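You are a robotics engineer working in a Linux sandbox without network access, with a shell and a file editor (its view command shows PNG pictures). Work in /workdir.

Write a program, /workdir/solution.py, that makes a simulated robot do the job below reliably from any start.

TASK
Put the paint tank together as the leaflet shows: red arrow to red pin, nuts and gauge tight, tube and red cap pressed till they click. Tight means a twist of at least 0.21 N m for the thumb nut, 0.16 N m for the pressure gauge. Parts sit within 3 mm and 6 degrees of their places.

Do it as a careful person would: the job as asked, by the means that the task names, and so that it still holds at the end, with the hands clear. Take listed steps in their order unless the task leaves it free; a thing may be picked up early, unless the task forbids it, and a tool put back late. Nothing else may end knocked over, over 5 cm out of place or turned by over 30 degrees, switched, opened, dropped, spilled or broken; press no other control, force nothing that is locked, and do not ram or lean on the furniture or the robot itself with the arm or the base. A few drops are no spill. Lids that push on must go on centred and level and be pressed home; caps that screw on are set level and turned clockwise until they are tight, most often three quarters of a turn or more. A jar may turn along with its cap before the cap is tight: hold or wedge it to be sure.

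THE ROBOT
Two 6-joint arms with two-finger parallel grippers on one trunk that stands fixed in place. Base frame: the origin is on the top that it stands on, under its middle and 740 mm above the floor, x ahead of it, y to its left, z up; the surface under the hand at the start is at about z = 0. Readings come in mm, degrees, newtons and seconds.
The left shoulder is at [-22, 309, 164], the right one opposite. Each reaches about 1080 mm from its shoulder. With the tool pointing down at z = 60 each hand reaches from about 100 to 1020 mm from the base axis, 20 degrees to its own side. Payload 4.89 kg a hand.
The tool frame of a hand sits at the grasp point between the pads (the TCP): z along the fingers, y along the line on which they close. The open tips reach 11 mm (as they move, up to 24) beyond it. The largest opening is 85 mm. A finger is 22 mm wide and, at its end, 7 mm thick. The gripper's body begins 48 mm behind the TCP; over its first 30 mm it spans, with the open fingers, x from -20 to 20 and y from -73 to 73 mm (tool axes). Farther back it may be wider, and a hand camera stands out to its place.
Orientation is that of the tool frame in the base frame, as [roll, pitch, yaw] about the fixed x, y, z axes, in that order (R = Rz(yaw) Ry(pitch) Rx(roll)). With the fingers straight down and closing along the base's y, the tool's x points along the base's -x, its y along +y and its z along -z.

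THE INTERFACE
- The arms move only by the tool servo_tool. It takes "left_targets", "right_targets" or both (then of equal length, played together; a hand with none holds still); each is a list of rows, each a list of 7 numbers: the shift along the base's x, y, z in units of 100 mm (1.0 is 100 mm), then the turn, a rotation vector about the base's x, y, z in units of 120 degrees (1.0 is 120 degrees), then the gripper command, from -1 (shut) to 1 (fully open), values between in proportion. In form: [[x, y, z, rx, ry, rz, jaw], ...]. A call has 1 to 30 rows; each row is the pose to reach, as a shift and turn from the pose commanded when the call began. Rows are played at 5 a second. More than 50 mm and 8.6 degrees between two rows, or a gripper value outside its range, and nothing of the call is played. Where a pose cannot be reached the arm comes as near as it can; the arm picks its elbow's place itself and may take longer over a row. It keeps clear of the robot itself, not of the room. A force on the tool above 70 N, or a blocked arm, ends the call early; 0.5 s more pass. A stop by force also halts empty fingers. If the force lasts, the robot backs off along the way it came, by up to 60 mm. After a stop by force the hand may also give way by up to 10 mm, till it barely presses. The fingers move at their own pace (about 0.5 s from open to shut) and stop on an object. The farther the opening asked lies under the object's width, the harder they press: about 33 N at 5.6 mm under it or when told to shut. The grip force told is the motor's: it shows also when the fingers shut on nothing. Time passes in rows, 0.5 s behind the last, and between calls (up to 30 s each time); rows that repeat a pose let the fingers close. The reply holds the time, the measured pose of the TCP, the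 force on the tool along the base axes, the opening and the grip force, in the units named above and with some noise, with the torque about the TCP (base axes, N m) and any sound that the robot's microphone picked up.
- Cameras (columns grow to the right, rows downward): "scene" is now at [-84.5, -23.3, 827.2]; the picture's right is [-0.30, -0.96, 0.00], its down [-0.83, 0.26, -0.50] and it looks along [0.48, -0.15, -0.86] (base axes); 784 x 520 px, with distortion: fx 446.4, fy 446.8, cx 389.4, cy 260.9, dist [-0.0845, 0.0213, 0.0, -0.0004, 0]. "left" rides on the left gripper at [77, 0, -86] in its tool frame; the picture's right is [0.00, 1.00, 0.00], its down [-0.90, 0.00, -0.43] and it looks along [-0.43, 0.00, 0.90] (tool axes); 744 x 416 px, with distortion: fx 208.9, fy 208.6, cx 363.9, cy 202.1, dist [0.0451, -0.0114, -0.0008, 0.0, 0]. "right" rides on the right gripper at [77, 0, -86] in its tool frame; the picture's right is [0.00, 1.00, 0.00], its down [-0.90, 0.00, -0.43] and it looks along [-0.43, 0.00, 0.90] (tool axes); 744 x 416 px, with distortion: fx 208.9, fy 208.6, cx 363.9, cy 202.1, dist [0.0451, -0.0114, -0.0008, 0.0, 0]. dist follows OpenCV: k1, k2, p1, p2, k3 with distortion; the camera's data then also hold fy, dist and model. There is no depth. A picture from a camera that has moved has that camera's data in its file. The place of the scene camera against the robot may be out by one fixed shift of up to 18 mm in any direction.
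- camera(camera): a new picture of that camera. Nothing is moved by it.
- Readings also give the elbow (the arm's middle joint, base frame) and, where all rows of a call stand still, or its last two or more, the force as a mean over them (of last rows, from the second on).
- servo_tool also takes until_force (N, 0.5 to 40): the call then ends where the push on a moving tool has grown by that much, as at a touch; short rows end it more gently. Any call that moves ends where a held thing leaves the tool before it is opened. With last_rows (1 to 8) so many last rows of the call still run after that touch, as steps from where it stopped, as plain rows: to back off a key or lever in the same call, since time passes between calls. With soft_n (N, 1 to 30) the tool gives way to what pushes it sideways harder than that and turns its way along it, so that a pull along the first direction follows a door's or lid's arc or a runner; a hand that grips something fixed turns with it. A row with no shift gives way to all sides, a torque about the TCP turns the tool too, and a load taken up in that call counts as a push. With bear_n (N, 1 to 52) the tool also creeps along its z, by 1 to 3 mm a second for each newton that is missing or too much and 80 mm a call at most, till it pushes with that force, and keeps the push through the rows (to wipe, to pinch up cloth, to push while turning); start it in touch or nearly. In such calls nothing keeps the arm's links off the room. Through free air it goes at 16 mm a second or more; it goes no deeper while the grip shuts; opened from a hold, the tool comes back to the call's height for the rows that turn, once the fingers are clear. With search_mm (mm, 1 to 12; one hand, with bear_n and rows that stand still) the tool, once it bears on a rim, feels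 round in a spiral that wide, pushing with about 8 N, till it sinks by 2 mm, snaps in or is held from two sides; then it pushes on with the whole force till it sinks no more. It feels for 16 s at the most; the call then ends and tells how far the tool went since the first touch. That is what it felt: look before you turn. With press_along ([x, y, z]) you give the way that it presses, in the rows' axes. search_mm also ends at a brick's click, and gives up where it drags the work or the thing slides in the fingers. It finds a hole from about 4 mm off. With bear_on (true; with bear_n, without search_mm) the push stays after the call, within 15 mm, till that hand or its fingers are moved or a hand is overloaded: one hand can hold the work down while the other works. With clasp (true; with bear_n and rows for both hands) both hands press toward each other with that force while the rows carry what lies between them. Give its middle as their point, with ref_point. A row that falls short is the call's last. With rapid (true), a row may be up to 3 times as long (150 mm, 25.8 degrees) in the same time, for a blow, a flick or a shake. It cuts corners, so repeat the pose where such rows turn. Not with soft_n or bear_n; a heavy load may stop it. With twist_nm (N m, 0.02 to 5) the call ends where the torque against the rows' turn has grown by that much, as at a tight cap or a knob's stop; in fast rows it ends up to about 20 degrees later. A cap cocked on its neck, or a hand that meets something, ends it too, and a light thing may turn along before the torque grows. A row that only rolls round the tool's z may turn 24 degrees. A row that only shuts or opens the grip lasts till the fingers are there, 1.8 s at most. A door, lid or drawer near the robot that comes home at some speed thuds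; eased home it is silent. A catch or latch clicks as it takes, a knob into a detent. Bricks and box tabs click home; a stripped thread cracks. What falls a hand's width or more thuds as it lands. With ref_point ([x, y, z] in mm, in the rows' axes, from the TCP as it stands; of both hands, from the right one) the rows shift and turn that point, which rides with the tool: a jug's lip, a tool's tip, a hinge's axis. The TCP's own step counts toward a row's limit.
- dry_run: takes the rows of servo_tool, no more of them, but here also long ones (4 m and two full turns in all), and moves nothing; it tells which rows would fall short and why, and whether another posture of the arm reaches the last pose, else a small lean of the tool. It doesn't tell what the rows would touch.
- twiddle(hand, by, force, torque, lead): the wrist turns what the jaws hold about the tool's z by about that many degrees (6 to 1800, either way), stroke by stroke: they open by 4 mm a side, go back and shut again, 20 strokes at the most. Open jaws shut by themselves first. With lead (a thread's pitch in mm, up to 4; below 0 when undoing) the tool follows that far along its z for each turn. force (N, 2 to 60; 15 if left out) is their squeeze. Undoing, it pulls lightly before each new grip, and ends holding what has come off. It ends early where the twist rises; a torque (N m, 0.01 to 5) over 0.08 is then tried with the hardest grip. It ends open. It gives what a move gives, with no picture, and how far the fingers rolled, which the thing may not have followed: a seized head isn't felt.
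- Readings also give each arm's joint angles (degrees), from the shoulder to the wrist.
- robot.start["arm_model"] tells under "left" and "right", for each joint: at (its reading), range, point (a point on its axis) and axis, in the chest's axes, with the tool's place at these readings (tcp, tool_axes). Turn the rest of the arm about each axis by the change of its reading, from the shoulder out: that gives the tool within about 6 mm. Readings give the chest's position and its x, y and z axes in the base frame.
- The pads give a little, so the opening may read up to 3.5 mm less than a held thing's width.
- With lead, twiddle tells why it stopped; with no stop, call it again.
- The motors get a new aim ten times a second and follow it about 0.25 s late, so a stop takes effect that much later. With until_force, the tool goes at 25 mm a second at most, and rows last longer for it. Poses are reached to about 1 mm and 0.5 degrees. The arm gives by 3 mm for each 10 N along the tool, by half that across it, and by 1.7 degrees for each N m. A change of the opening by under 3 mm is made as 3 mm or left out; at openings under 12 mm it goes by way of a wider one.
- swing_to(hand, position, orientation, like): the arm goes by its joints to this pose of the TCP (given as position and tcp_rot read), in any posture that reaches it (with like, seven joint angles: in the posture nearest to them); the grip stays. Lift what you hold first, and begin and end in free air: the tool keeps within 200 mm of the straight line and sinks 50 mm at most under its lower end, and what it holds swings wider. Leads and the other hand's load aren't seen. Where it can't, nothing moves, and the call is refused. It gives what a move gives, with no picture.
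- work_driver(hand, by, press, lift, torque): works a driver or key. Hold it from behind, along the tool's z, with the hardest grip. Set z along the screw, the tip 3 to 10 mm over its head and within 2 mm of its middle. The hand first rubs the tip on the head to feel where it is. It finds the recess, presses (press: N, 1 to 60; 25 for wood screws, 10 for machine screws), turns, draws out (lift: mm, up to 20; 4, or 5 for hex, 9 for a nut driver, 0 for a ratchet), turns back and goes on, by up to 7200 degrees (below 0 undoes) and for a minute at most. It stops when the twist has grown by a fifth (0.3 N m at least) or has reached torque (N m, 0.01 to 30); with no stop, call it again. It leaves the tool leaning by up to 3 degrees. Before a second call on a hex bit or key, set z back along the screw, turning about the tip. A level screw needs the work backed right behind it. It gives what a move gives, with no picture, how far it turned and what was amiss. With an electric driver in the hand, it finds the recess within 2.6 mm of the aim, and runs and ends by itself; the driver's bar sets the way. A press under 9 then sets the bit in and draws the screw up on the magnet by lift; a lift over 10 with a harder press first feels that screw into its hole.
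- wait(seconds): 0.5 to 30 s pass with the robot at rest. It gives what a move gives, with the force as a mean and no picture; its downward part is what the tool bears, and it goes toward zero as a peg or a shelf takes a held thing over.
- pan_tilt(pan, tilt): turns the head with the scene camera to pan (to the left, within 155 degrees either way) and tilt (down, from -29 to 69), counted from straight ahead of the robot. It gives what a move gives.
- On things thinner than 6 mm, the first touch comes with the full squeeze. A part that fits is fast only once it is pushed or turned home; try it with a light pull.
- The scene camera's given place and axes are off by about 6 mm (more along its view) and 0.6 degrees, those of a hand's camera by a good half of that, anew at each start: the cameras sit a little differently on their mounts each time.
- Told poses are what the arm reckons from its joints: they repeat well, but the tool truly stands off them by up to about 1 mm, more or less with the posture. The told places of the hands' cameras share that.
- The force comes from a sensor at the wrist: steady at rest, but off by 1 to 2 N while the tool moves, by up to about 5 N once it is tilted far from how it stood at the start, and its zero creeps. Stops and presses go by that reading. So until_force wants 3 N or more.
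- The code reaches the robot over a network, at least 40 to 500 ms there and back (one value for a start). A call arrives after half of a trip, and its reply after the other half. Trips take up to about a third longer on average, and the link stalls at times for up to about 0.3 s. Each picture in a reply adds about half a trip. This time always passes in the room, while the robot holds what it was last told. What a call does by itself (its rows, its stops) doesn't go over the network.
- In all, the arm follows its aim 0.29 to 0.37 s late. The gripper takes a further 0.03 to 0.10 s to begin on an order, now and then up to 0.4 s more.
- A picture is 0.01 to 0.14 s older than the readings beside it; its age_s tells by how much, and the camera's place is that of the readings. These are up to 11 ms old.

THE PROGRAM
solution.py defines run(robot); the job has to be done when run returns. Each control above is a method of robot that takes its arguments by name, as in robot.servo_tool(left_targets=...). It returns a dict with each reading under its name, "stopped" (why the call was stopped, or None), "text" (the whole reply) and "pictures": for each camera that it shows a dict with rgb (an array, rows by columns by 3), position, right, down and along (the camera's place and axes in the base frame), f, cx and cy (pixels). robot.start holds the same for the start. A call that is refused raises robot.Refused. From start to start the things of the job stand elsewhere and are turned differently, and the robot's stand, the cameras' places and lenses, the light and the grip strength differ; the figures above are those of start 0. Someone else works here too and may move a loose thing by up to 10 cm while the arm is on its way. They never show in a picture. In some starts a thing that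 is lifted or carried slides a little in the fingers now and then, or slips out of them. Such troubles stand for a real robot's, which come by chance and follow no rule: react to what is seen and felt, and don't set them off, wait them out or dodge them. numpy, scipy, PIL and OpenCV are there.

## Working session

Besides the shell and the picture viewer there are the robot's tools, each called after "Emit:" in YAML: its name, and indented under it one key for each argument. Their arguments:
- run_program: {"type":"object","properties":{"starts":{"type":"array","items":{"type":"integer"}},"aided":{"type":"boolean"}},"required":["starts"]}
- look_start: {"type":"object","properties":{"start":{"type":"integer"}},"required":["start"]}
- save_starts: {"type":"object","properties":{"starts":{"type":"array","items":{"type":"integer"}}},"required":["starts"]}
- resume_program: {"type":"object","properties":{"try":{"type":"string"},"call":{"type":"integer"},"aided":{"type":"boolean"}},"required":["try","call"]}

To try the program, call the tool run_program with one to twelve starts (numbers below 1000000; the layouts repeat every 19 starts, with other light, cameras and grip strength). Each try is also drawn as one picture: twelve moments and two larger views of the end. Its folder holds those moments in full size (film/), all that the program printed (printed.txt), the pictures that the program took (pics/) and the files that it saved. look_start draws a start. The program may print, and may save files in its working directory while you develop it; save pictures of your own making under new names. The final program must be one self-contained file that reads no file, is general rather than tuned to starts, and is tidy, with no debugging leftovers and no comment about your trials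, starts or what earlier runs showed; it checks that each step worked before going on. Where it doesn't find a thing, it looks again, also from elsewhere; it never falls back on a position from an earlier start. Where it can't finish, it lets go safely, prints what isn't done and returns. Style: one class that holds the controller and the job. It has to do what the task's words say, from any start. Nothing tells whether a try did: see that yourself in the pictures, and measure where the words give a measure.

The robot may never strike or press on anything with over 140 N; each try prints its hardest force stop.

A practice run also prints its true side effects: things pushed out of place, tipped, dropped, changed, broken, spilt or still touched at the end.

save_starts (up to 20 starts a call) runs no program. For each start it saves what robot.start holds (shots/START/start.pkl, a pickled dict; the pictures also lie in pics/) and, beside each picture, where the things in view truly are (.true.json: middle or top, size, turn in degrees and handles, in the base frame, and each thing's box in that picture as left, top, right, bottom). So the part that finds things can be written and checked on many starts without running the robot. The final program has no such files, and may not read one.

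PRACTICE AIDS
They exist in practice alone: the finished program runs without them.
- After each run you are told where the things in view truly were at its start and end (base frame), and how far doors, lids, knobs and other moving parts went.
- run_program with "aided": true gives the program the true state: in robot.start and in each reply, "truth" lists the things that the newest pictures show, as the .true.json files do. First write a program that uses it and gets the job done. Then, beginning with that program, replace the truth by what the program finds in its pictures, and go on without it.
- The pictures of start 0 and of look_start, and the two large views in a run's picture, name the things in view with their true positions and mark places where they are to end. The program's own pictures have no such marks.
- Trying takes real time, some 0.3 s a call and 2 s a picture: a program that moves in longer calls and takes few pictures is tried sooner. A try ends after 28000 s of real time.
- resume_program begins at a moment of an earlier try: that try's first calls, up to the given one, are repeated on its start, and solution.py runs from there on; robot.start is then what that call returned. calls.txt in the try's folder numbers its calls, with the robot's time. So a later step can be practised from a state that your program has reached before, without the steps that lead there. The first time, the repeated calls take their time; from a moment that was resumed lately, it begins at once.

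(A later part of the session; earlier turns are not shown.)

Emit:
run_program:
  starts: [0]
  aided: true

```text
start 0: the program ran to its end; ended at 9 s after 11 calls; force stops 0; side effects: none; picture: runs/002_start0/film.png
truly, at the start (base frame, mm): tank liner middle [452.0, -336.0, 51.0], turned -94.0 degrees; rubber gasket middle [298.0, -346.0, 4.0], turned -95.0 degrees; tank cover middle [416.0, 100.0, 20.0], turned 95.0 degrees; thumb nut middle [118.0, -73.0, 8.0], turned -32.0 degrees; thumb nut middle [221.0, 14.0, 8.0], turned 167.0 degrees; thumb nut middle [281.0, 128.0, 8.0], turned -12.0 degrees; thumb nut middle [281.0, -5.0, 8.0], turned -165.0 degrees; pressure gauge middle [476.0, -448.0, 49.0], turned -113.0 degrees; pickup tube middle [541.0, -475.0, 77.0], turned -113.0 degrees; regulator cap middle [241.0, -479.0, 10.0], turned -131.0 degrees; paint tank middle [328.0, -145.0, 71.0], turned -90.0 degrees; fitting block middle [508.0, -461.0, 20.0], turned -113.0 degrees; leaflet middle [645.0, -176.0, 133.0], turned -89.0 degrees
truly, at the end (base frame, mm): tank liner middle [452.0, -336.0, 51.0], turned -94.0 degrees; rubber gasket middle [298.0, -346.0, 4.0], turned -95.0 degrees; tank cover middle [416.0, 100.0, 20.0], turned 95.0 degrees; thumb nut middle [118.0, -73.0, 8.0], turned -32.0 degrees; thumb nut middle [221.0, 14.0, 8.0], turned 167.0 degrees; thumb nut middle [281.0, 128.0, 8.0], turned -12.0 degrees; thumb nut middle [281.0, -5.0, 8.0], turned -165.0 degrees; pressure gauge middle [476.0, -448.0, 49.0], turned -113.0 degrees; pickup tube middle [541.0, -475.0, 77.0], turned -113.0 degrees; regulator cap middle [241.0, -479.0, 10.0], turned -131.0 degrees; leaflet middle [645.0, -176.0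, 133.0], turned -89.0 degrees; fitting block middle [508.0, -461.0, 20.0], turned -113.0 degrees; paint tank middle [328.0, -145.0, 71.0], turned -90.0 degrees; red scrap tray middle [378.0, 285.0, 14.0], turned -90.0 degrees; mangled spike middle [438.0, 460.0, 46.0], turned -90.0 degrees; mangled spike middle [258.0, 460.0, 46.0], turned -90.0 degrees
_grip_width: 85.2
left_grip_force: 0.0
left_joint angles: [36.2, 1.9, 0.0, 84.3, 86.2, 90.0, 36.3]
left_elbow: [67.0, 406.1, 588.9]
right_position: [309.7, -359.8, 318.9]
right_tcp_rot: [-179.9, 0.1, -179.9]
right_ft_force: [0.0, 0.0, 0.0]
right_wrist_torque: [0.0, 0.0, 0.0]
right_grip_width: 85.2
right_grip_force: 0.0
right_joint angles: [-17.9, -39.1, 0.0, 119.3, 80.3, 90.0, -18.0]
right_elbow: [-193.1, -330.9, 494.0]
chest position: [-0.1, -0.0, 164.0]
chest axes: [[1.0, 0.0004, 0.0], [-0.0004, 1.0, 0.0], [0.0, 0.0, 1.0]]
head pan, tilt: [-17.2, 59.8]
['Refused', '__class__', '__delattr__', '__dict__', '__dir__', '__doc__', '__eq__', '__firstlineno__', '__format__', '__ge__', '__getattr__', '__getattribute__', '__getstate__', '__gt__', '__hash__', '__init__', '__init_subclass__', '__le__', '__lt__', '__module__', '__ne__', '__new__', '__reduce__', '__reduce_ex__', '__repr__', '__setattr__', '__sizeof__', '__static_attributes__', '__str__', '__subclasshook__', '__weakref__', '_answer', '_n', 'start']
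time_s: 1.5
left_position: [388.0, 250.3, 370.0]
left_tcp_rot: [-179.8, 0.1, -179.9]
left_ft_force: [0.2, -0.1, -0.3]
left_wrist_torque: [0.02, 0.03, 0.01]
left_grip_width: 85.2
left_grip_force: 0.1
left_joint angles: [5.9, -20.1, 0.0, 103.0, 83.0, 89.8, 6.0]
left_elbow: [-85.9, 428.0, 563.0]
right_position: [309.7, -359.9, 318.8]
right_tcp_rot: [180.0, 0.1, -179.8]
right_ft_force: [0.3, -0.1, -0.3]
right_wrist_torque: [0.0, 0.06, 0.01]
right_grip_width: 85.2
right_grip_force: 0.1
right_joint angles: [-18.0, -39.0, 0.0, 119.3, 80.3, 90.0, -18.1]
right_elbow: [-193.1, -330.9, 494.0]
chest position: [-0.1, -0.0, 164.0]
chest axes: [[1.0, 0.0002, 0.0], [-0.0002, 1.0, 0.0], [0.0, 0.0, 1.0]]
head pan, tilt: [-17.2, 59.8]
time_s: 2.7
left_position: [388.1, 250.2, 369.9]
left_tcp_rot: [-180.0, 0.1, 180.0]
left_ft_force: [0.4, -0.5, 0.2]
left_wrist_torque: [0.06, 0.05, 0.0]
left_grip_width: 85.2
left_grip_force: 0.1
left_joint angles: [6.1, -20.0, 0.0, 102.9, 83.0, 90.0, 6.2]
left_elbow: [-84.9, 428.9, 563.0]
right_position: [309.7, -360.0, 318.8]
right_tcp_rot: [-179.9, 0.1, -179.9]
right_ft_force: [0.0, 0.0, 0.0]
right_wrist_torque: [0.0, 0.0, 0.0]
right_grip_width: 85.2
right_grip_force: 0.1
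right_joint angles: [-17.9, -39.1, 0.0, 119.3, 80.4, 90.0, -18.1]
right_elbow: [-193.1, -330.9, 494.0]
chest position: [-0.1, -0.0, 164.0]
chest axes: [[1.0, 0.0, 0.0], [0.0, 1.0, 0.0], [0.0, 0.0, 1.0]]
head pan, tilt: [-11.9, 45.0] []
taken ['scene']
taken
taken
taken
taken
```

```bash
cd /workdir; ls -R runs/002_start0; cat runs/002_start0/calls.txt
```

```text
runs/002_start0:
calls.txt
film
film.png
pics
printed.txt
solution.py

runs/002_start0/film:
00_0s.png
01_0s.png
02_3s.png
03_3s.png
04_3s.png
05_3s.png
06_9s.png
07_9s.png
08_9s.png
09_9s.png
10_9s.png
11_9s.png

runs/002_start0/pics:
000_left.json
000_left.png
000_right.json
000_right.png
000_scene.json
000_scene.png
003_scene.json
003_scene.png
005_right.json
005_right.png
007_right.json
007_right.png
009_right.json
009_right.png
012_right.json
012_right.png
1 1.5 s swing_to
2 2.7 s pan_tilt
3 2.8 s camera
4 5.0 s swing_to
5 5.0 s camera
6 6.3 s swing_to
7 6.4 s camera
8 7.6 s swing_to
9 7.7 s camera
10 8.9 s swing_to
11 8.9 s camera
```

```bash
cd /workdir; python3 -c "
from PIL import Image
im=Image.open('runs/002_start0/pics/003_scene.png'); im.resize((1568,1040),Image.LANCZOS).save('pics/a.png')
W=Image.new('RGB',(1488,832))
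for i,n in enumerate(['005','007','009','012']):
    W.paste(Image.open(f'runs/002_start0/pics/{n}_right.png').rotate(180),((i%2)*744,(i//2)*416))
W.save('pics/b.png')
"
```

```text
(no output)
```

View /workdir/pics/a.png

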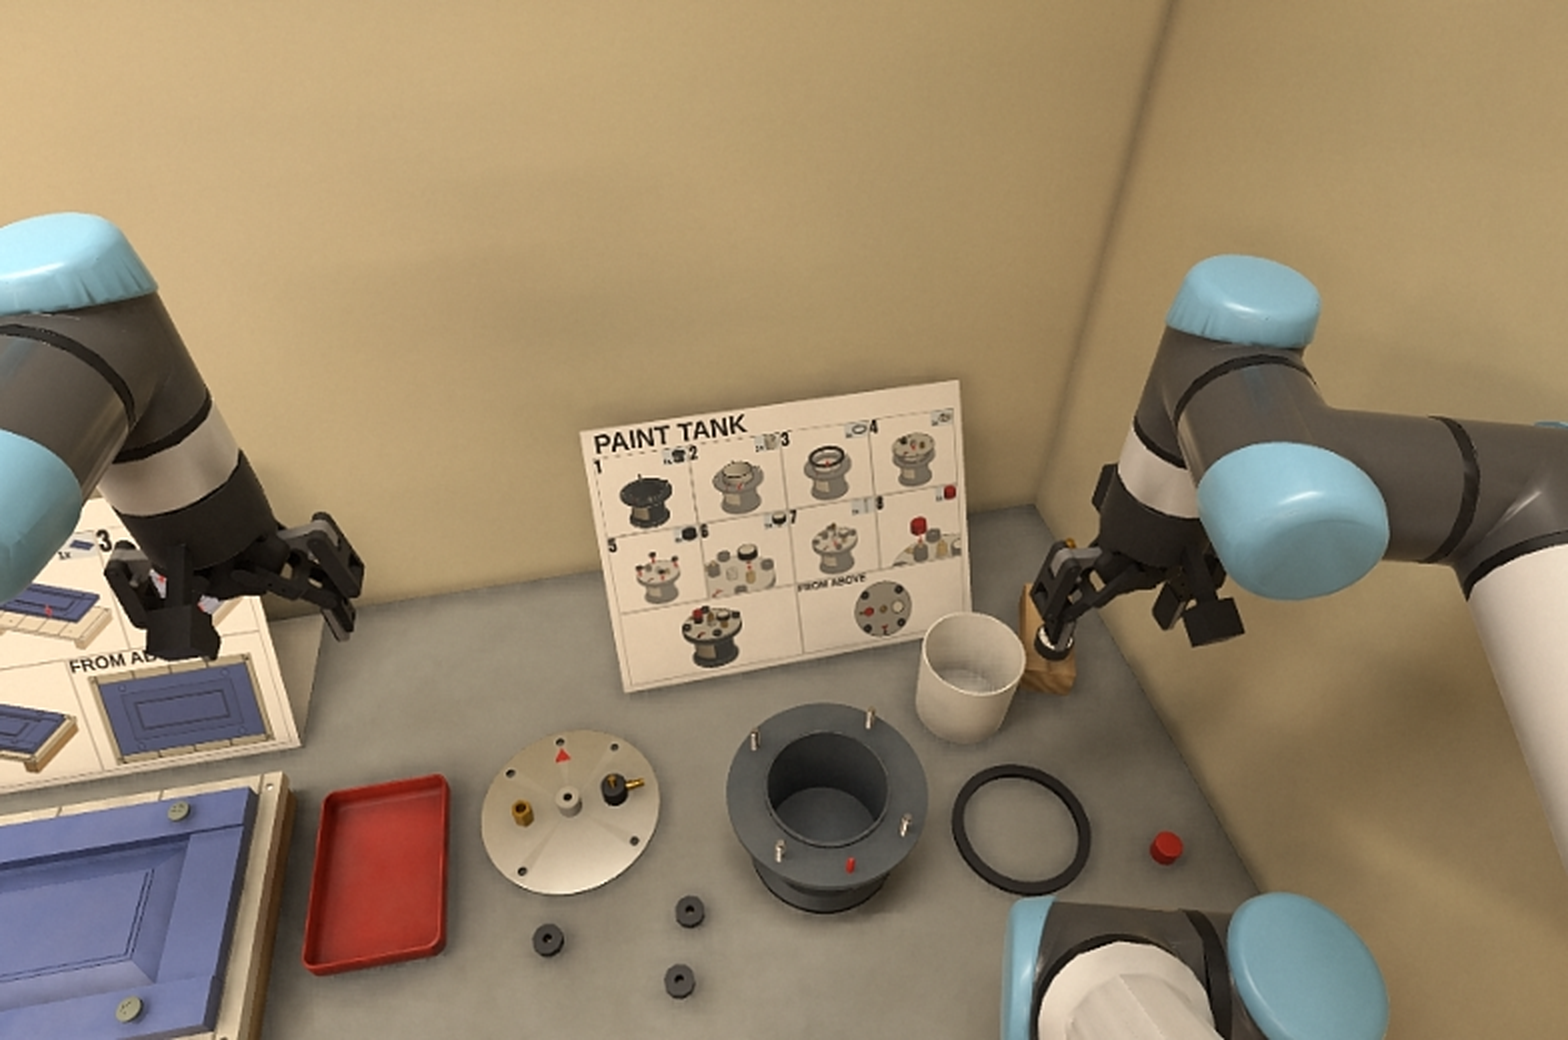

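View /workdir/pics/b.png

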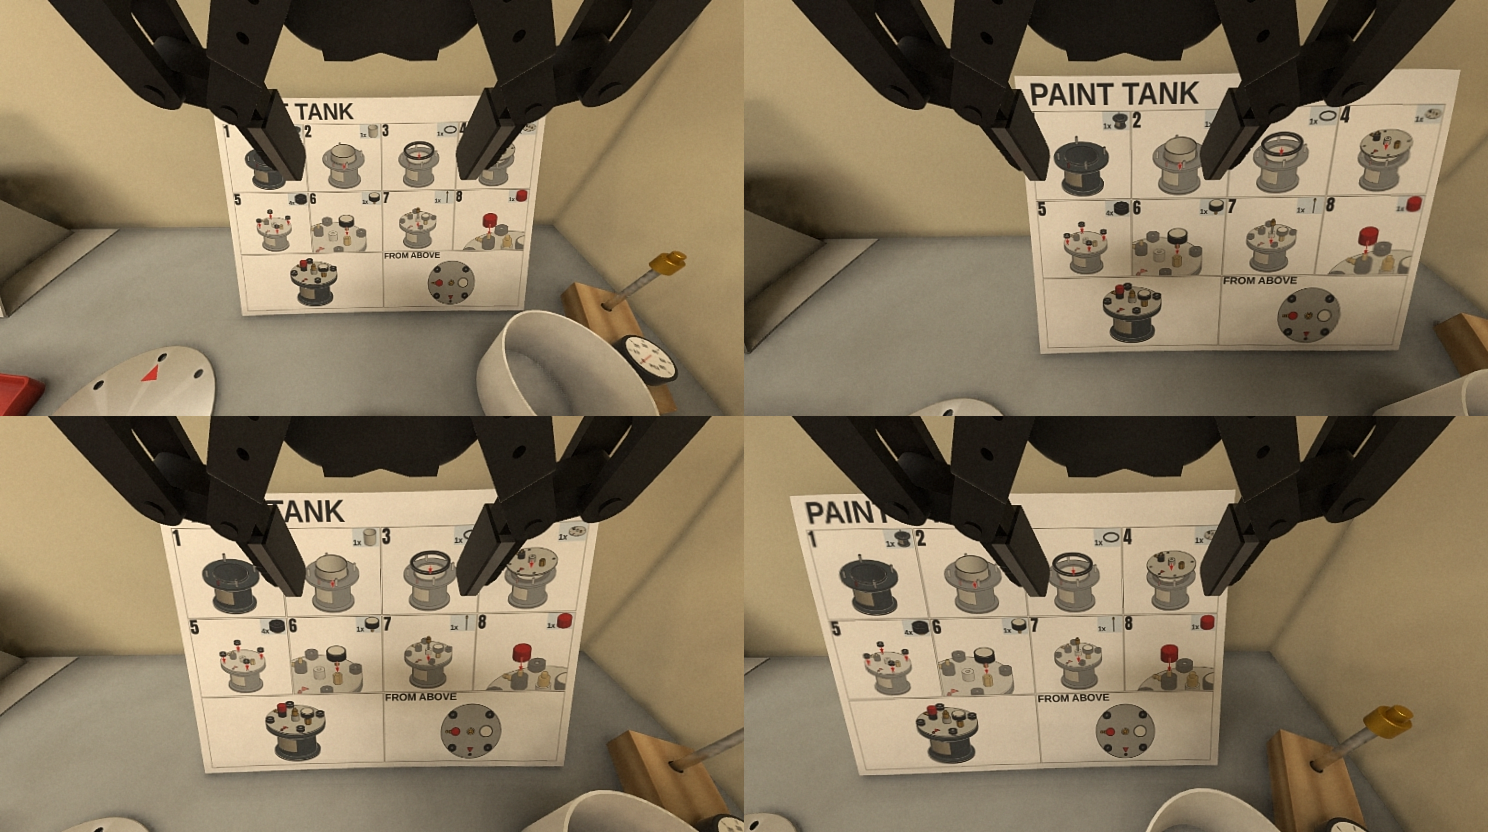

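View /workdir/runs/002_start0/film.png

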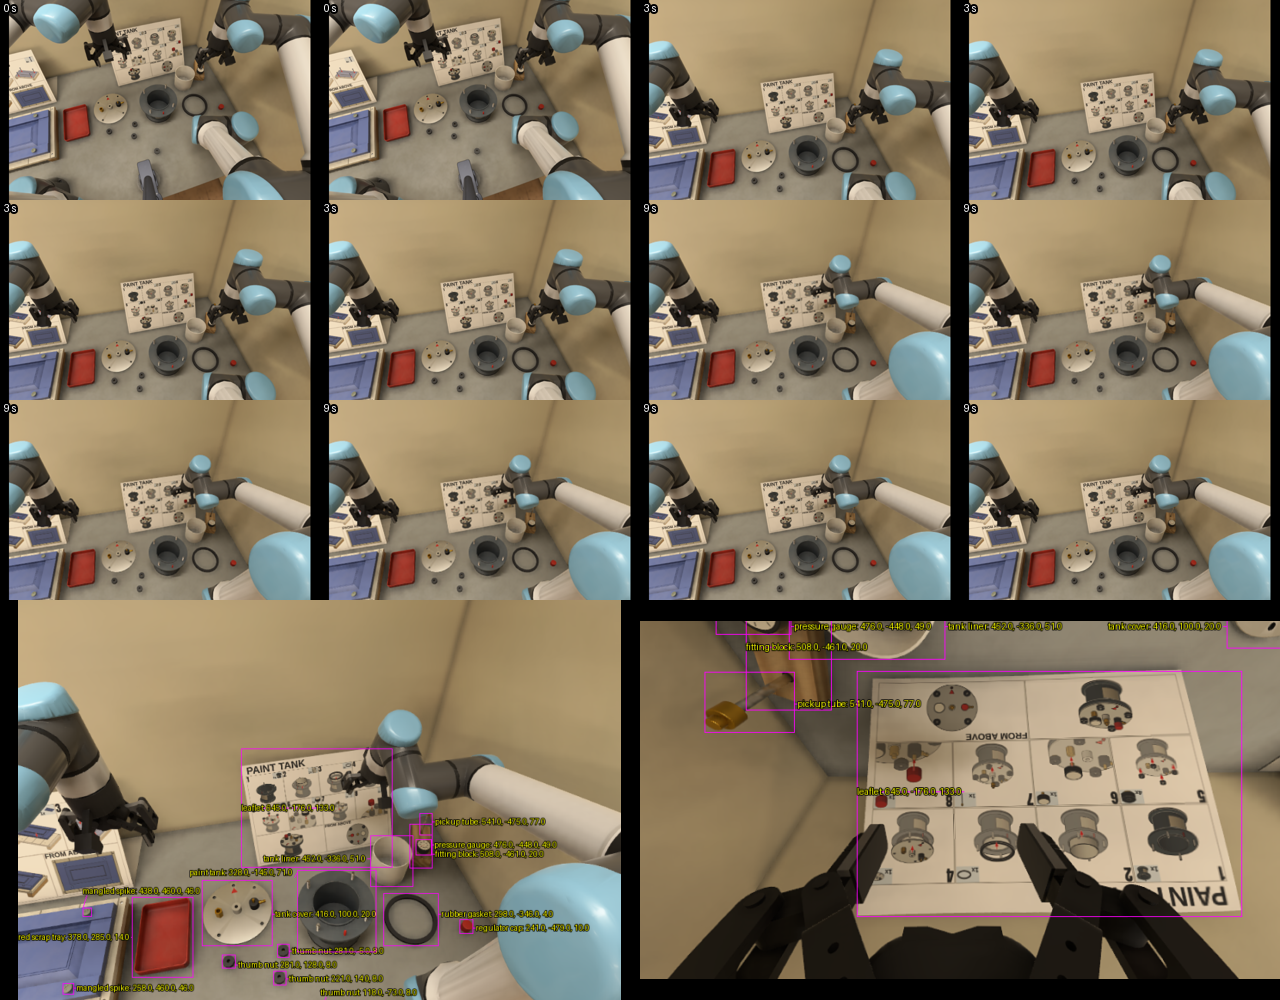

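```bash
cd /workdir; cat > solution.py <<'E'
import numpy as np, json
from scipy.spatial.transform import Rotation as R
def run(robot):
    base=R.from_euler('xyz',[-180,0,-180],degrees=True)
    def look(hand,target,dist,yaw,elev):
        # camera looks at target from dist, elev deg above horizontal; target appears above the picture's middle
        Rm=R.from_euler('z',yaw,degrees=True)*R.from_euler('y',-(90-elev-15),degrees=True)*base
        d=R.from_euler('z',yaw,degrees=True).apply([np.cos(np.radians(elev)),0,-np.sin(np.radians(elev))])
        cam=np.array(target)-dist*d
        p=cam-Rm.apply([77,0,-86])
        try:
            r=robot.swing_to(hand=hand,position=list(map(float,p)),orientation=list(map(float,Rm.as_euler('xyz',degrees=True))))
        except robot.Refused as e:
            print('refused',e); return
        robot.wait(seconds=0.5)
        r=robot.camera(camera=hand)
        print(hand,target,p.round(0))
    r=robot.servo_tool(left_targets=[[0,.3,0,0,0,0,1]])
    print(list(r['pictures']), [k for k in r])
    look('left',(416,100,30),150,0,90)
    look('left',(416,100,30),160,0,60)
    look('left',(416,100,30),160,-90,60)
    look('left',(416,100,30),160,90,60)
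    robot.swing_to(hand='left',position=[388,250,370],orientation=[-180,0,-180])
    look('right',(328,-145,120),170,0,90)
    look('right',(328,-145,120),170,0,60)
    look('right',(328,-145,120),170,90,60)
    look('right',(328,-145,120),170,-90,60)
    robot.swing_to(hand='right',position=[400,-300,370],orientation=[-180,0,-180])
    for pan,tilt in [(-60,50),(-100,50),(-40,20)]:
        robot.pan_tilt(pan=pan,tilt=tilt); robot.camera(camera='scene')
    print(robot.dry_run(right_targets=[[-2.1,-1.1,-3.6,0,0,0,1]])['text'])
    print(robot.dry_run(right_targets=[[-3,-2.69,-3.6,0,0,0,1]]))
E
```

```text
(no output)
```

Emit:
run_program:
  starts: [0]

```text
start 0: the program ran to its end; ended at 44 s after 35 calls; force stops 0; side effects: none; picture: runs/003_start0/film.png
truly, at the start (base frame, mm): tank liner middle [452.0, -336.0, 51.0], turned -94.0 degrees; rubber gasket middle [298.0, -346.0, 4.0], turned -95.0 degrees; tank cover middle [416.0, 100.0, 20.0], turned 95.0 degrees; thumb nut middle [118.0, -73.0, 8.0], turned -32.0 degrees; thumb nut middle [221.0, 14.0, 8.0], turned 167.0 degrees; thumb nut middle [281.0, 128.0, 8.0], turned -12.0 degrees; thumb nut middle [281.0, -5.0, 8.0], turned -165.0 degrees; pressure gauge middle [476.0, -448.0, 49.0], turned -113.0 degrees; pickup tube middle [541.0, -475.0, 77.0], turned -113.0 degrees; regulator cap middle [241.0, -479.0, 10.0], turned -131.0 degrees; paint tank middle [328.0, -145.0, 71.0], turned -90.0 degrees; fitting block middle [508.0, -461.0, 20.0], turned -113.0 degrees; leaflet middle [645.0, -176.0, 133.0], turned -89.0 degrees
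truly, at the end (base frame, mm): tank liner middle [452.0, -336.0, 51.0], turned -94.0 degrees; rubber gasket middle [298.0, -346.0, 4.0], turned -95.0 degrees; tank cover middle [416.0, 100.0, 20.0], turned 95.0 degrees; thumb nut middle [221.0, 14.0, 8.0], turned 167.0 degrees; thumb nut middle [281.0, 128.0, 8.0], turned -12.0 degrees; thumb nut middle [281.0, -5.0, 8.0], turned -165.0 degrees; pressure gauge middle [476.0, -448.0, 49.0], turned -113.0 degrees; pickup tube middle [541.0, -475.0, 77.0], turned -113.0 degrees; regulator cap middle [241.0, -479.0, 10.0], turned -131.0 degrees; paint tank middle [328.0, -145.0, 71.0], turned -90.0 degrees; red scrap tray middle [378.0, 285.0, 14.0], turned -90.0 degrees; mangled spike middle [438.0, 460.0, 46.0], turned -90.0 degrees; leaflet middle [645.0, -176.0, 133.0], turned -89.0 degrees; fitting block middle [508.0, -461.0, 20.0], turned -113.0 degrees
[] ['stopped', 'text', 'time_s', 'left_position', 'left_tcp_rot', 'left_ft_force', 'left_wrist_torque', 'left_grip_width', 'left_grip_force', 'left_joint angles', 'left_elbow', 'right_position', 'right_tcp_rot', 'right_ft_force', 'right_wrist_torque', 'right_grip_width', 'right_grip_force', 'right_joint angles', 'right_elbow', "left joints allow a turn about the tool's z of", 'chest position', 'chest axes', 'head pan, tilt', 'pictures']
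left (416, 100, 30) [468. 100.  77.]
left (416, 100, 30) [433. 100. 105.]
left (416, 100, 30) [416.  83. 105.]
left (416, 100, 30) [416. 117. 105.]
right (328, -145, 120) [ 380. -145.  187.]
right (328, -145, 120) [ 340. -145.  204.]
right (328, -145, 120) [ 328. -133.  204.]
right (328, -145, 120) [ 328. -157.  204.]
right hand would fall short: row 1 (row 1: the arm would meet the robot's body; short by 136.0 mm and 0.0 degrees; no clear posture reaches the last pose from here; it does with the tool turned by [0.0, 30.0, 0.0] degrees about the base axes)
{'stopped': None, 'text': "right hand would fall short: row 1 (row 1: the arm would meet the robot's body; short by 296.0 mm and 0.0 degrees; no clear posture reaches the last pose from here; it does with the tool turned by [21.0, 21.0, 0.0] degrees about the base axes)", 'right hand would fall short': "row 1 (row 1: the arm would meet the robot's body; short by 296.0 mm and 0.0 degrees; no clear posture reaches the last pose from here; it does with the tool turned by [21.0, 21.0, 0.0] degrees about the base axes)", 'pictures': {}}
```

```bash
cd /workdir; cat > mont.py <<'E'
import sys,glob
from PIL import Image, ImageDraw
def mont(files,out='pics/a.png',cols=2,scale=1.0,crop=None):
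    ims=[Image.open(f).convert('RGB') for f in files]
    if crop: ims=[i.crop(crop) for i in ims]
    ims=[i.resize((int(i.width*scale),int(i.height*scale)),Image.LANCZOS) for i in ims]
    w=max(i.width for i in ims);h=max(i.height for i in ims)
    W=Image.new('RGB',(w*min(cols,len(ims)),h*((len(ims)+cols-1)//cols)))
    for k,i in enumerate(ims):
        ImageDraw.Draw(i).text((3,3),files[k].split('/')[-1],fill=(0,255,0))
        W.paste(i,((k%cols)*w,(k//cols)*h))
    W.save(out)
if __name__=='__main__':
    mont(sys.argv[4:],sys.argv[1],int(sys.argv[2]),float(sys.argv[3]))
E
ls runs/003_start0/pics/*.png; python3 -c "
from mont import *
f=sorted(glob.glob('runs/003_start0/pics/*.png'))[3:]
mont(f[:4],'pics/a.png',2,2,(170,0,570,290)); mont(f[4:8],'pics/b.png',2,2,(170,0,570,290)); mont(f[8:],'pics/c.png',2,0.9)"
```

```text
runs/003_start0/pics/000_left.png
runs/003_start0/pics/000_right.png
runs/003_start0/pics/000_scene.png
runs/003_start0/pics/004_left.png
runs/003_start0/pics/008_left.png
runs/003_start0/pics/012_left.png
runs/003_start0/pics/016_left.png
runs/003_start0/pics/021_right.png
runs/003_start0/pics/024_right.png
runs/003_start0/pics/028_right.png
runs/003_start0/pics/032_right.png
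runs/003_start0/pics/036_scene.png
runs/003_start0/pics/038_scene.png
runs/003_start0/pics/040_scene.png
```

View /workdir/pics/a.png

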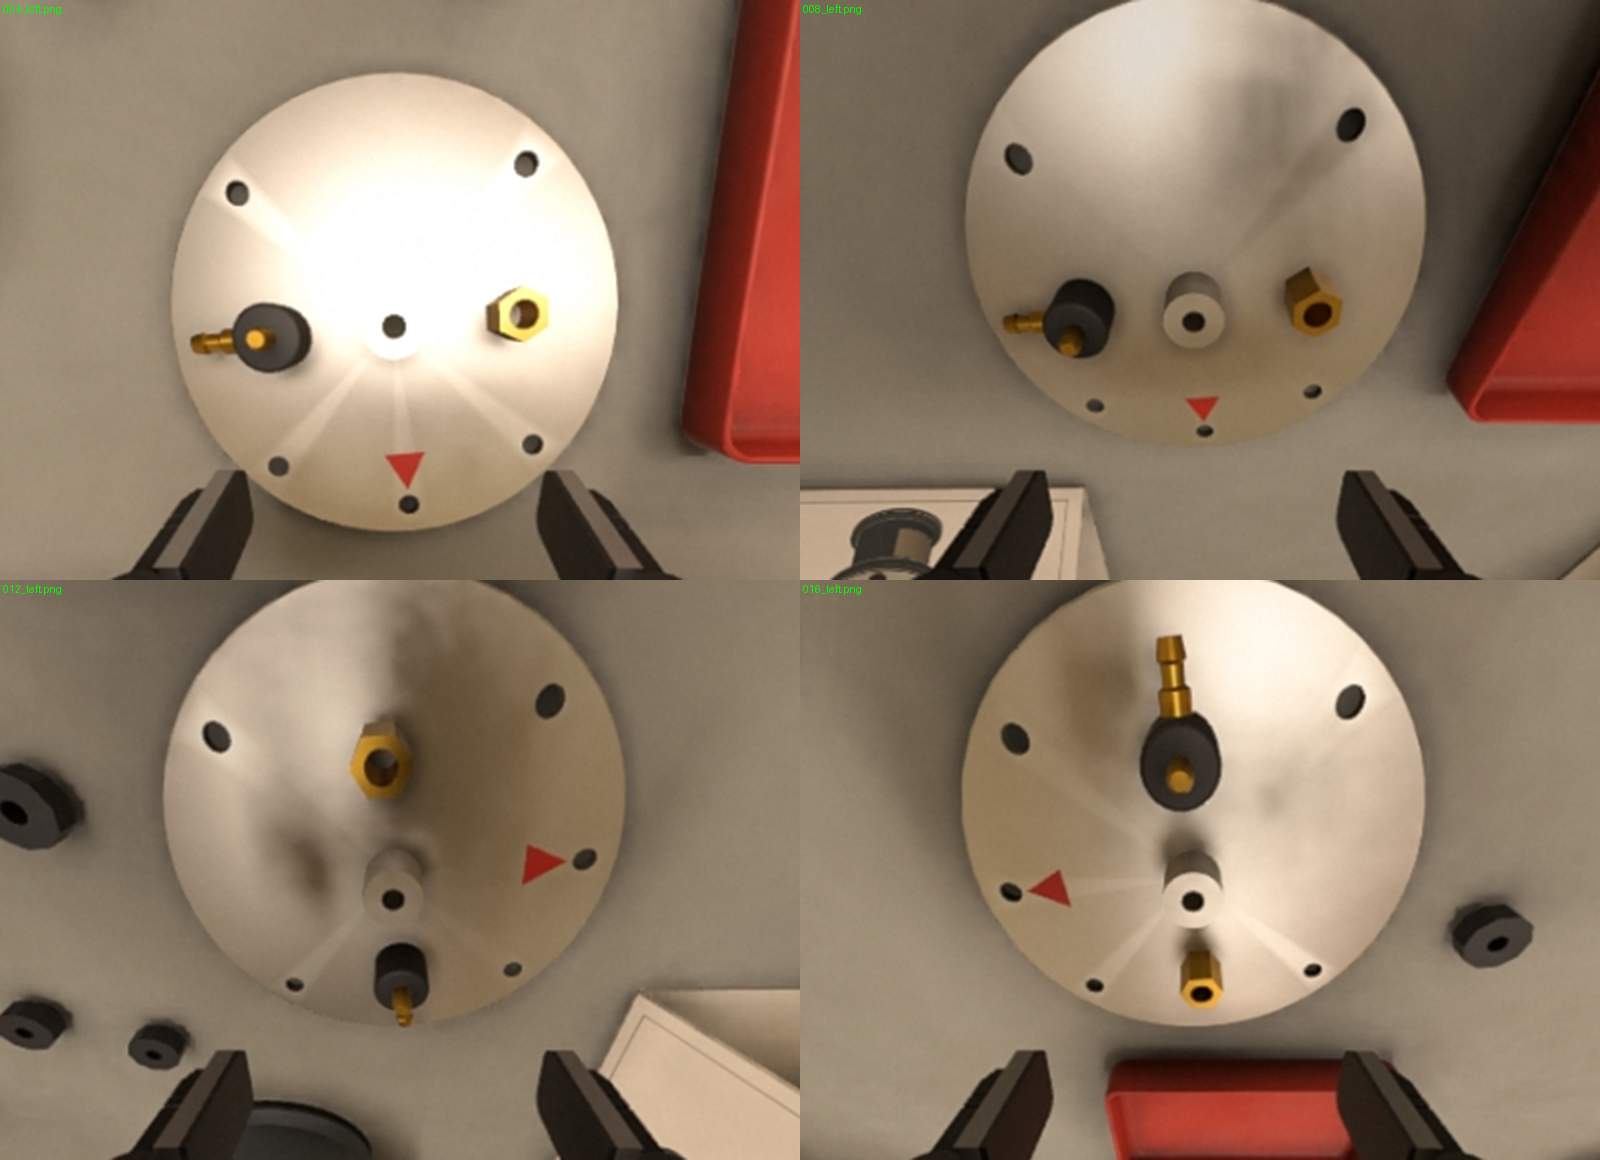

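View /workdir/pics/b.png

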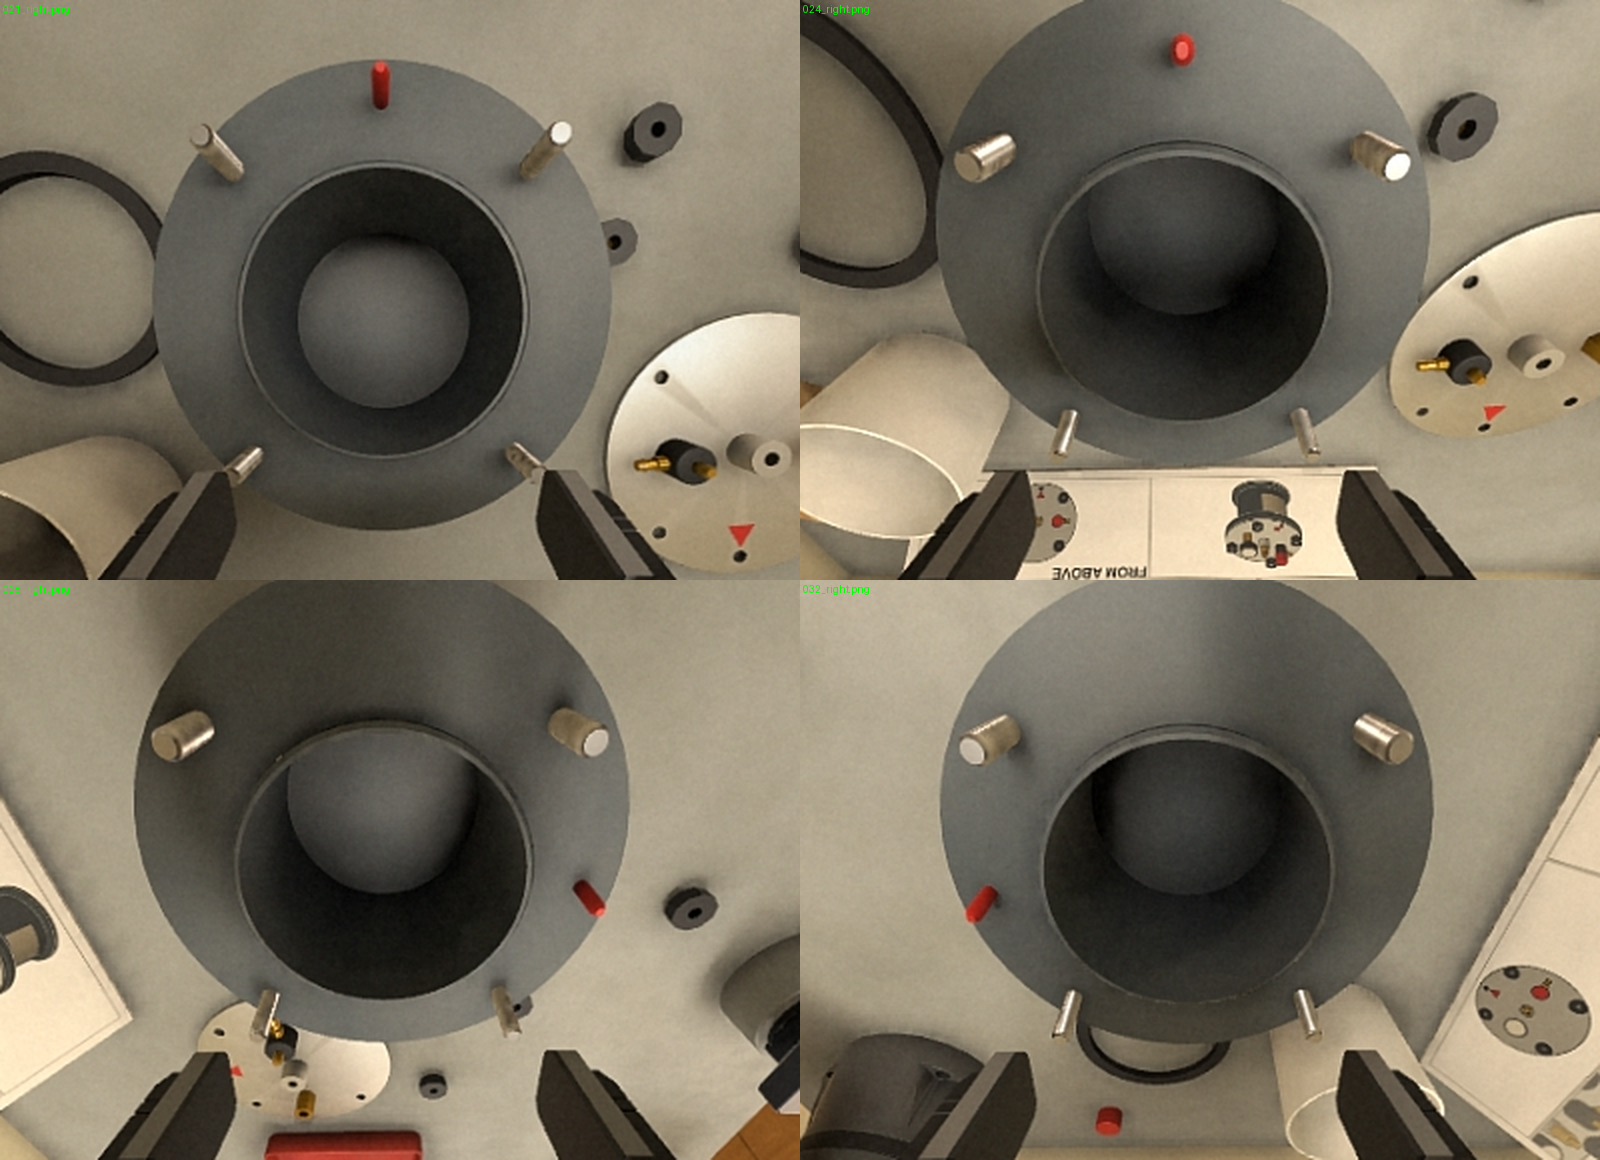

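View /workdir/pics/c.png

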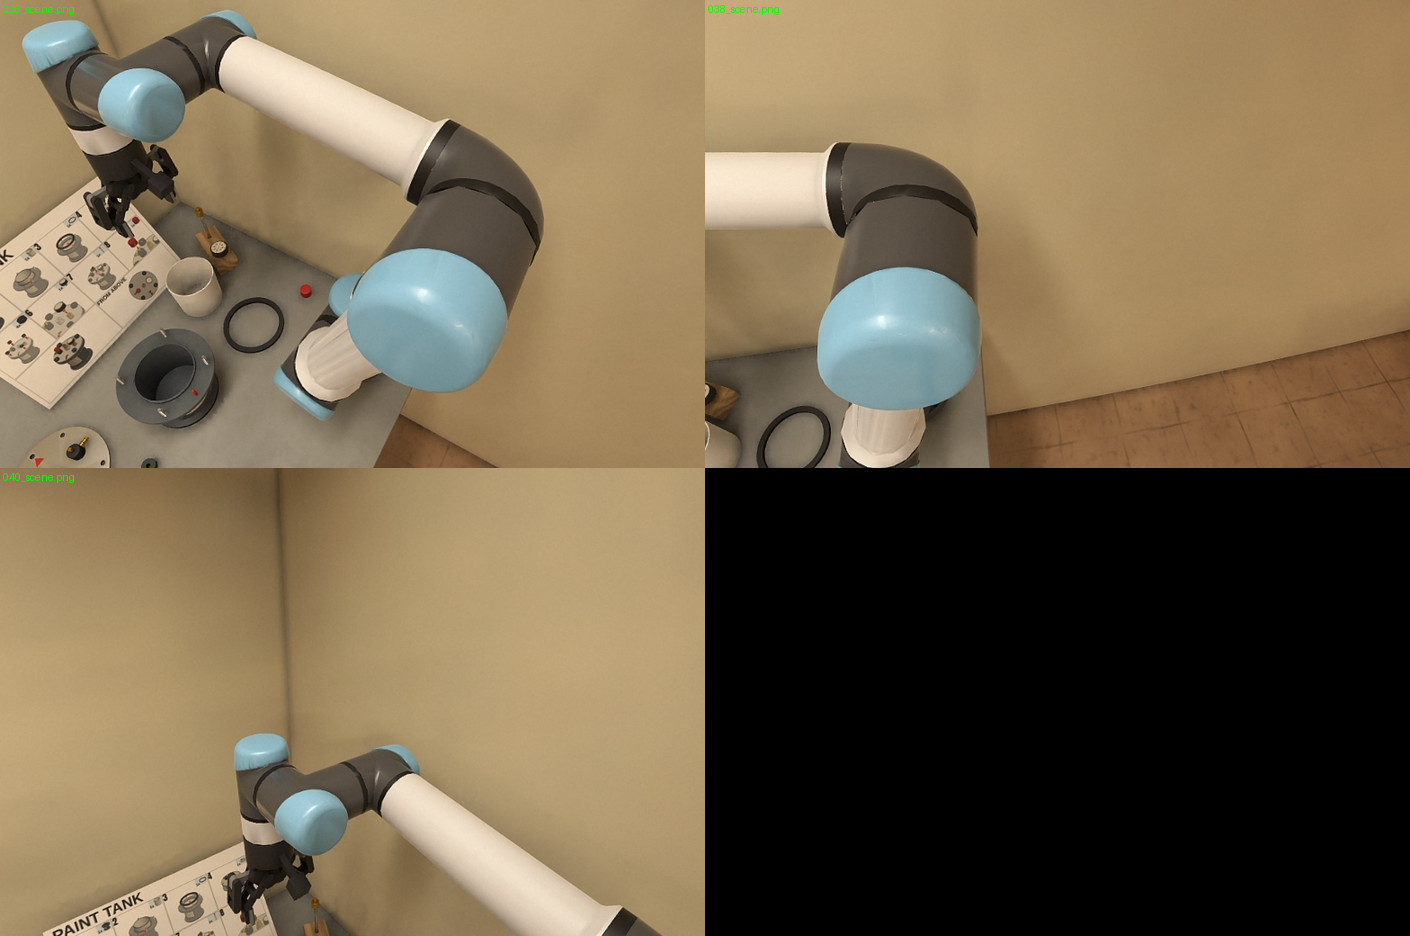

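```bash
cd /workdir; cat > dev.py <<'E'
import json, numpy as np, cv2, glob
from PIL import Image
from scipy.optimize import least_squares
from scipy.spatial.transform import Rotation as Rot
class Cam:
    def __init__(s,f):
        d=json.load(open(f.replace('.png','.json'))); s.d=d; s.f=f
        s.rgb=np.array(Image.open(f).convert('RGB'))
        s.p=np.array(d['position']); M=np.array([d['right'],d['down'],d['along']]).T
        s.R=Rot.from_matrix(M).as_matrix()
        s.K=np.array([[d['f'],0,d['cx']],[0,d['fy'],d['cy']],[0,0,1]]); s.D=np.array(d['dist'],float)
    def pose(s,c):
        if c is None: return s.p,s.R
        return s.p+s.R@c[:3], s.R@Rot.from_rotvec(np.radians(c[3:6])).as_matrix()
    def proj(s,P,c=None):
        p,R=s.pose(c); X=(np.atleast_2d(P)-p)@R
        return cv2.projectPoints(X.astype(float),np.zeros(3),np.zeros(3),s.K,s.D)[0][:,0]
    def plane(s,uv,z,c=None):
        p,R=s.pose(c)
        n=cv2.undistortPoints(np.array(uv,float).reshape(-1,1,2),s.K,s.D)[:,0]
        d=np.c_[n,np.ones(len(n))]@R.T
        return p+d*((z-p[2])/d[:,2])[:,None]
E
python3 -c "
from dev import *
c=Cam('runs/003_start0/pics/038_scene.png')
print(c.plane(np.array([[988-705.6,415],[1409-705.6,329]])/.9,-740))
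print(c.plane(np.array([[988-705.6,415],[710-705.6,360],[810-705.6,350]])/.9,0))
c=Cam('runs/003_start0/pics/036_scene.png')
print(c.plane(np.array([[397,415],[495,466]])/.9,-740))
print(c.plane(np.array([[182,203],[333,279],[411,389],[374,466]])/.9,0))
c=Cam('shots/5/pics/000_scene.png')
print(c.plane(np.array([[1410-784,1333-1040],[1318-784,1418-1040]]),0),c.plane(np.array([[1318-784,1418-1040],[1425-784,1555-1040]]),-740))
# cover geometry
F=['runs/003_start0/pics/%03d_left.png'%n for n in (4,8,12,16)]
C=[Cam(f) for f in F]
obs={'h1':[(237,193),(1018,159),(294,985),(1350,702)],'h2':[(526,163),(1350,125),(216,736),(1312,970)],'h3':[(532,444),(1312,391),(550,700),(1094,985)],'h4':[(278,466),(1095,405),(512,969),(1015,738)],
'pin':[(408,504),(1204,431),(584,858),(1011,891)],'boss':[(393,326),(1193,321),(393,900),(1192,901)],'port':[(524,314),(1318,314),(381,767),(1201,993)],'stem':[(257,339),(1069,347),None,(1179,779)],'arrowtip':[(408,490),(1204,422),(567,861),(1028,890)],'arrowl':[(385,456),(1185,400),(523,885),(1060,869)],'barbtip':[(191,343),(1004,323),(404,1022),(1169,636)]}
names=list(obs)
def uv(k,i): 
    o=obs[k][i]; return np.array([(o[0]-800*(i%2)+.5)/2+170-.5,(o[1]-580*(i//2)+.5)/2-.5])
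def res(x):
    r=[]
    for j,k in enumerate(names):
        for i in range(4):
            if obs[k][i]: r+=list(C[i].proj(x[6+3*j:9+3*j],x[:6])[0]-uv(k,i))
    return np.r_[r,x[:3]/6,x[3:6]/.6]
x0=np.r_[np.zeros(6),np.tile([416,100,20],len(names))]
s=least_squares(res,x0); print(s.x[:6].round(2),np.sqrt((s.fun**2).mean()))
P=s.x[6:].reshape(-1,3); c0=P[:4].mean(0); print(c0)
for k,p in zip(names,P): print(k,p.round(1),np.hypot(*(p-c0)[:2]).round(2),np.degrees(np.arctan2(*(p-c0)[1::-1])).round(1))
F=['runs/003_start0/pics/%03d_right.png'%n for n in (21,24,28,32)]
C=[Cam(f) for f in F]
obs={'s1':[(202,135),(969,166),(593,743),(1066,1030)],'s2':[(561,133),(1398,167),(512,1031),(971,750)],'s3':[None,(1312,448),(259,1031),(1312,1031)],'s4':[None,(1061,448),(166,743),(1398,749)],'pin':[(380,66),(1181,50),(600,912),(971,917)]}
obs={'s1':[(202,135),(969,166),(166,743),(1312,1031)],'s2':[(561,133),(1398,167),(512,1031),(971,750)]}
obs={'s1':[(202,135),(969,166),(596,743),(1062,1032)],'s2':[(561,133),(1398,167),(512,1032),(971,750)],'s3':[None,(1313,450),(259,1032),(1398,749)],'s4':[None,(1061,450),(166,743),(1312,1032)],'pin':[(380,66),(1181,50),(600,912),(971,917)]}
names=list(obs)
x0=np.r_[np.zeros(6),np.tile([328,-145,120],len(names))]
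s=least_squares(res,x0); print(s.x[:6].round(2),np.sqrt((s.fun**2).mean()))
P=s.x[6:].reshape(-1,3); c0=P[:4].mean(0); print(c0)
for k,p in zip(names,P): print(k,p.round(1),np.hypot(*(p-c0)[:2]).round(2),np.degrees(np.arctan2(*(p-c0)[1::-1])).round(1))
"
```

```text
[[ 1.51661202e+00 -5.63889644e+02 -7.40000000e+02]
 [-1.88299206e+03 -5.68342603e+02 -7.40000000e+02]]
[[ -81.58150576 -342.55415896    0.        ]
 [ 540.94330315 -556.159869      0.        ]
 [ 310.00593938 -546.35763088    0.        ]]
[[ -49.49139675 -545.08631563 -740.        ]
 [-433.48983945 -555.29232358 -740.        ]]
[[ 732.50321212 -547.18138294    0.        ]
 [ 203.22202396 -543.4069375     0.        ]
 [ -81.95933044 -389.38227247    0.        ]
 [ -83.4369045  -221.8527716     0.        ]]
[[ -92.55973879 -748.49247044    0.        ]
 [-102.62852812 -416.58672549    0.        ]] [[-109.80204999 -747.52874053 -740.        ]
 [-687.05151672 -712.33209603 -740.        ]]
[-1.66  0.56  0.9  -0.02 -0.02 -0.13] 0.268212686681243
[415.9566796  101.2540554    7.32048841]
h1 [366.7  42.1   7.8] 76.98 -129.8
h2 [356.8 150.5   7.4] 77.01 140.2
h3 [465.4 160.5   6.8] 77.14 50.1
h4 [475.   51.9   7.2] 76.93 -39.9
pin [492.7 108.1   6.8] 77.03 5.1
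boss [415.9 101.   27. ] 0.23 -105.4
port [411.8 146.9  28.6] 45.83 95.2
stem [420.1  55.8  38.8] 45.7 -84.7
arrowtip [485.6 107.6   7.5] 69.97 5.2
arrowl [470.   97.7   8.4] 54.2 -3.8
barbtip [422.3  25.6  19.1] 75.91 -85.2
[ 1.24  0.   -0.23 -1.02 -0.01 -0.05] 0.45289775744681
[ 327.99103371 -144.67219569  139.24381767]
s1 [ 270.8 -202.   139.5] 80.98 -134.9
s2 [270.5 -87.6 140.5] 80.97 135.2
s3 [384.7 -87.2 139.1] 80.8 45.4
s4 [ 385.9 -201.9  137.8] 81.42 -44.6
pin [ 247.4 -145.2  132. ] 80.62 -179.6
```

```bash
cd /workdir; cat > lib.py <<'E'
import numpy as np
from scipy.spatial.transform import Rotation as Rot, Slerp
DOWN=np.diag([-1.,1,-1])
def rz(a): return Rot.from_euler('z',a,degrees=True).as_matrix()
def ry(a): return Rot.from_euler('y',a,degrees=True).as_matrix()
def rx(a): return Rot.from_euler('x',a,degrees=True).as_matrix()
def tool(yaw,lean=0): return rz(yaw)@ry(-lean)@DOWN
class Bot:
    def __init__(s,robot):
        s.robot=robot; s.r=robot.start; s.jaw={'left':1.,'right':1.}
    def call(s,name,**k):
        s.r=getattr(s.robot,name)(**k); return s.r
    def pose(s,h):
        return np.array(s.r[h+'_position'],float),Rot.from_euler('xyz',s.r[h+'_tcp_rot'],degrees=True).as_matrix()
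    def show(s,h,tag=''):
        r=s.r; print(tag,'t',r['time_s'],r[h+'_position'],r[h+'_tcp_rot'],'F',r[h+'_ft_force'],'T',r[h+'_wrist_torque'],'w',r[h+'_grip_width'],r[h+'_grip_force'],'stop:',r['stopped'],{k:v for k,v in r.items() if not(k.startswith(('left','right','chest','head')) or k in('text','pictures','stopped','time_s','truth'))})
    def shift(s,h,d,rv=(0,0,0),w=None,step=40,astep=8,hold=0,**k):
        if w is not None: s.jaw[h]=w/42.5-1
        d=np.array(d,float); rv=np.array(rv,float)
        n=max(1,int(np.ceil(max(np.linalg.norm(d)/step,np.linalg.norm(rv)/astep))))
        done=0
        while done<n:
            m=min(30-hold,n-done)
            rows=[[*map(float,d*i/n/100),*map(float,rv*i/n/120),float(s.jaw[h])] for i in range(1,m+1)]
            done+=m
            if done==n: rows+=[rows[-1]]*hold
            s.call('servo_tool',**{h+'_targets':rows},**k)
            if s.r['stopped']: print('STOP',s.r['stopped']); break
        return s.r
    def go(s,h,p,R=None,**k):
        p0,R0=s.pose(h)
        rv=np.zeros(3) if R is None else Rot.from_matrix(R@R0.T).as_rotvec(degrees=True)
        return s.shift(h,np.array(p)-p0,rv,**k)
    def swing(s,h,p,R,**k):
        return s.call('swing_to',hand=h,position=list(map(float,p)),orientation=list(map(float,Rot.from_matrix(R).as_euler('xyz',degrees=True))),**k)
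    def grip(s,h,w): return s.shift(h,(0,0,0),w=w)
    def pic(s,h):
        s.call('wait',seconds=.5); return s.robot.camera(camera=h)
E
cat > solution.py <<'E'
import sys; sys.path.insert(0,'/workdir')
from lib import *
def run(robot):
    b=Bot(robot); h='right'
    b.go('left',(388,250,370))
    b.go(h,(400,-330,320))
    b.swing(h,(400,-400,260),tool(-90,45)); b.show(h); print(b.r['text'])
    b.pic(h)
    b.grip(h,0); b.show(h)
    b.go(h,(400,-490,260)); b.pic(h)
    b.shift(h,(0,-100,0),step=5,until_force=4); b.show(h,'wall'); print(b.r['text'][-400:])
    b.shift(h,(0,60,0)); b.grip(h,85)
    b.go(h,(480,-400,200),tool(-90,45)); b.pic(h)
    b.go(h,(480,-410,130),tool(-90,45)); b.pic(h)
    b.go(h,(480,-400,220),tool(-90,45))
    b.go(h,(460,-400,130),tool(-20,50)); b.pic(h)
    b.go(h,(400,-360,220),tool(0,0)); b.pic(h)
    b.go(h,(330,-340,100),tool(0,0)); b.pic(h)
    b.go(h,(330,-340,320),tool(0,0))
    h='left'
    b.go(h,(281,128,70),tool(0,0)); b.pic(h)
    b.go(h,(281,128,40),tool(0,0)); b.pic(h)
    b.go(h,(200,128,60),tool(0,0),w=0); b.show(h)
    b.shift(h,(0,0,-60),step=3,until_force=4); b.show(h,'table'); b.call('wait',seconds=.5); b.show(h)
    b.shift(h,(0,0,20),w=28); b.show(h)
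    b.shift(h,(0,0,-60),step=3,until_force=4); b.show(h,'table'); b.call('wait',seconds=.5); b.show(h)
    b.shift(h,(0,0,20),w=50); b.show(h)
    b.shift(h,(0,0,-60),step=3,until_force=4); b.show(h,'table'); b.call('wait',seconds=.5); b.show(h)
    b.shift(h,(0,0,100))
E
```

```text
(no output)
```

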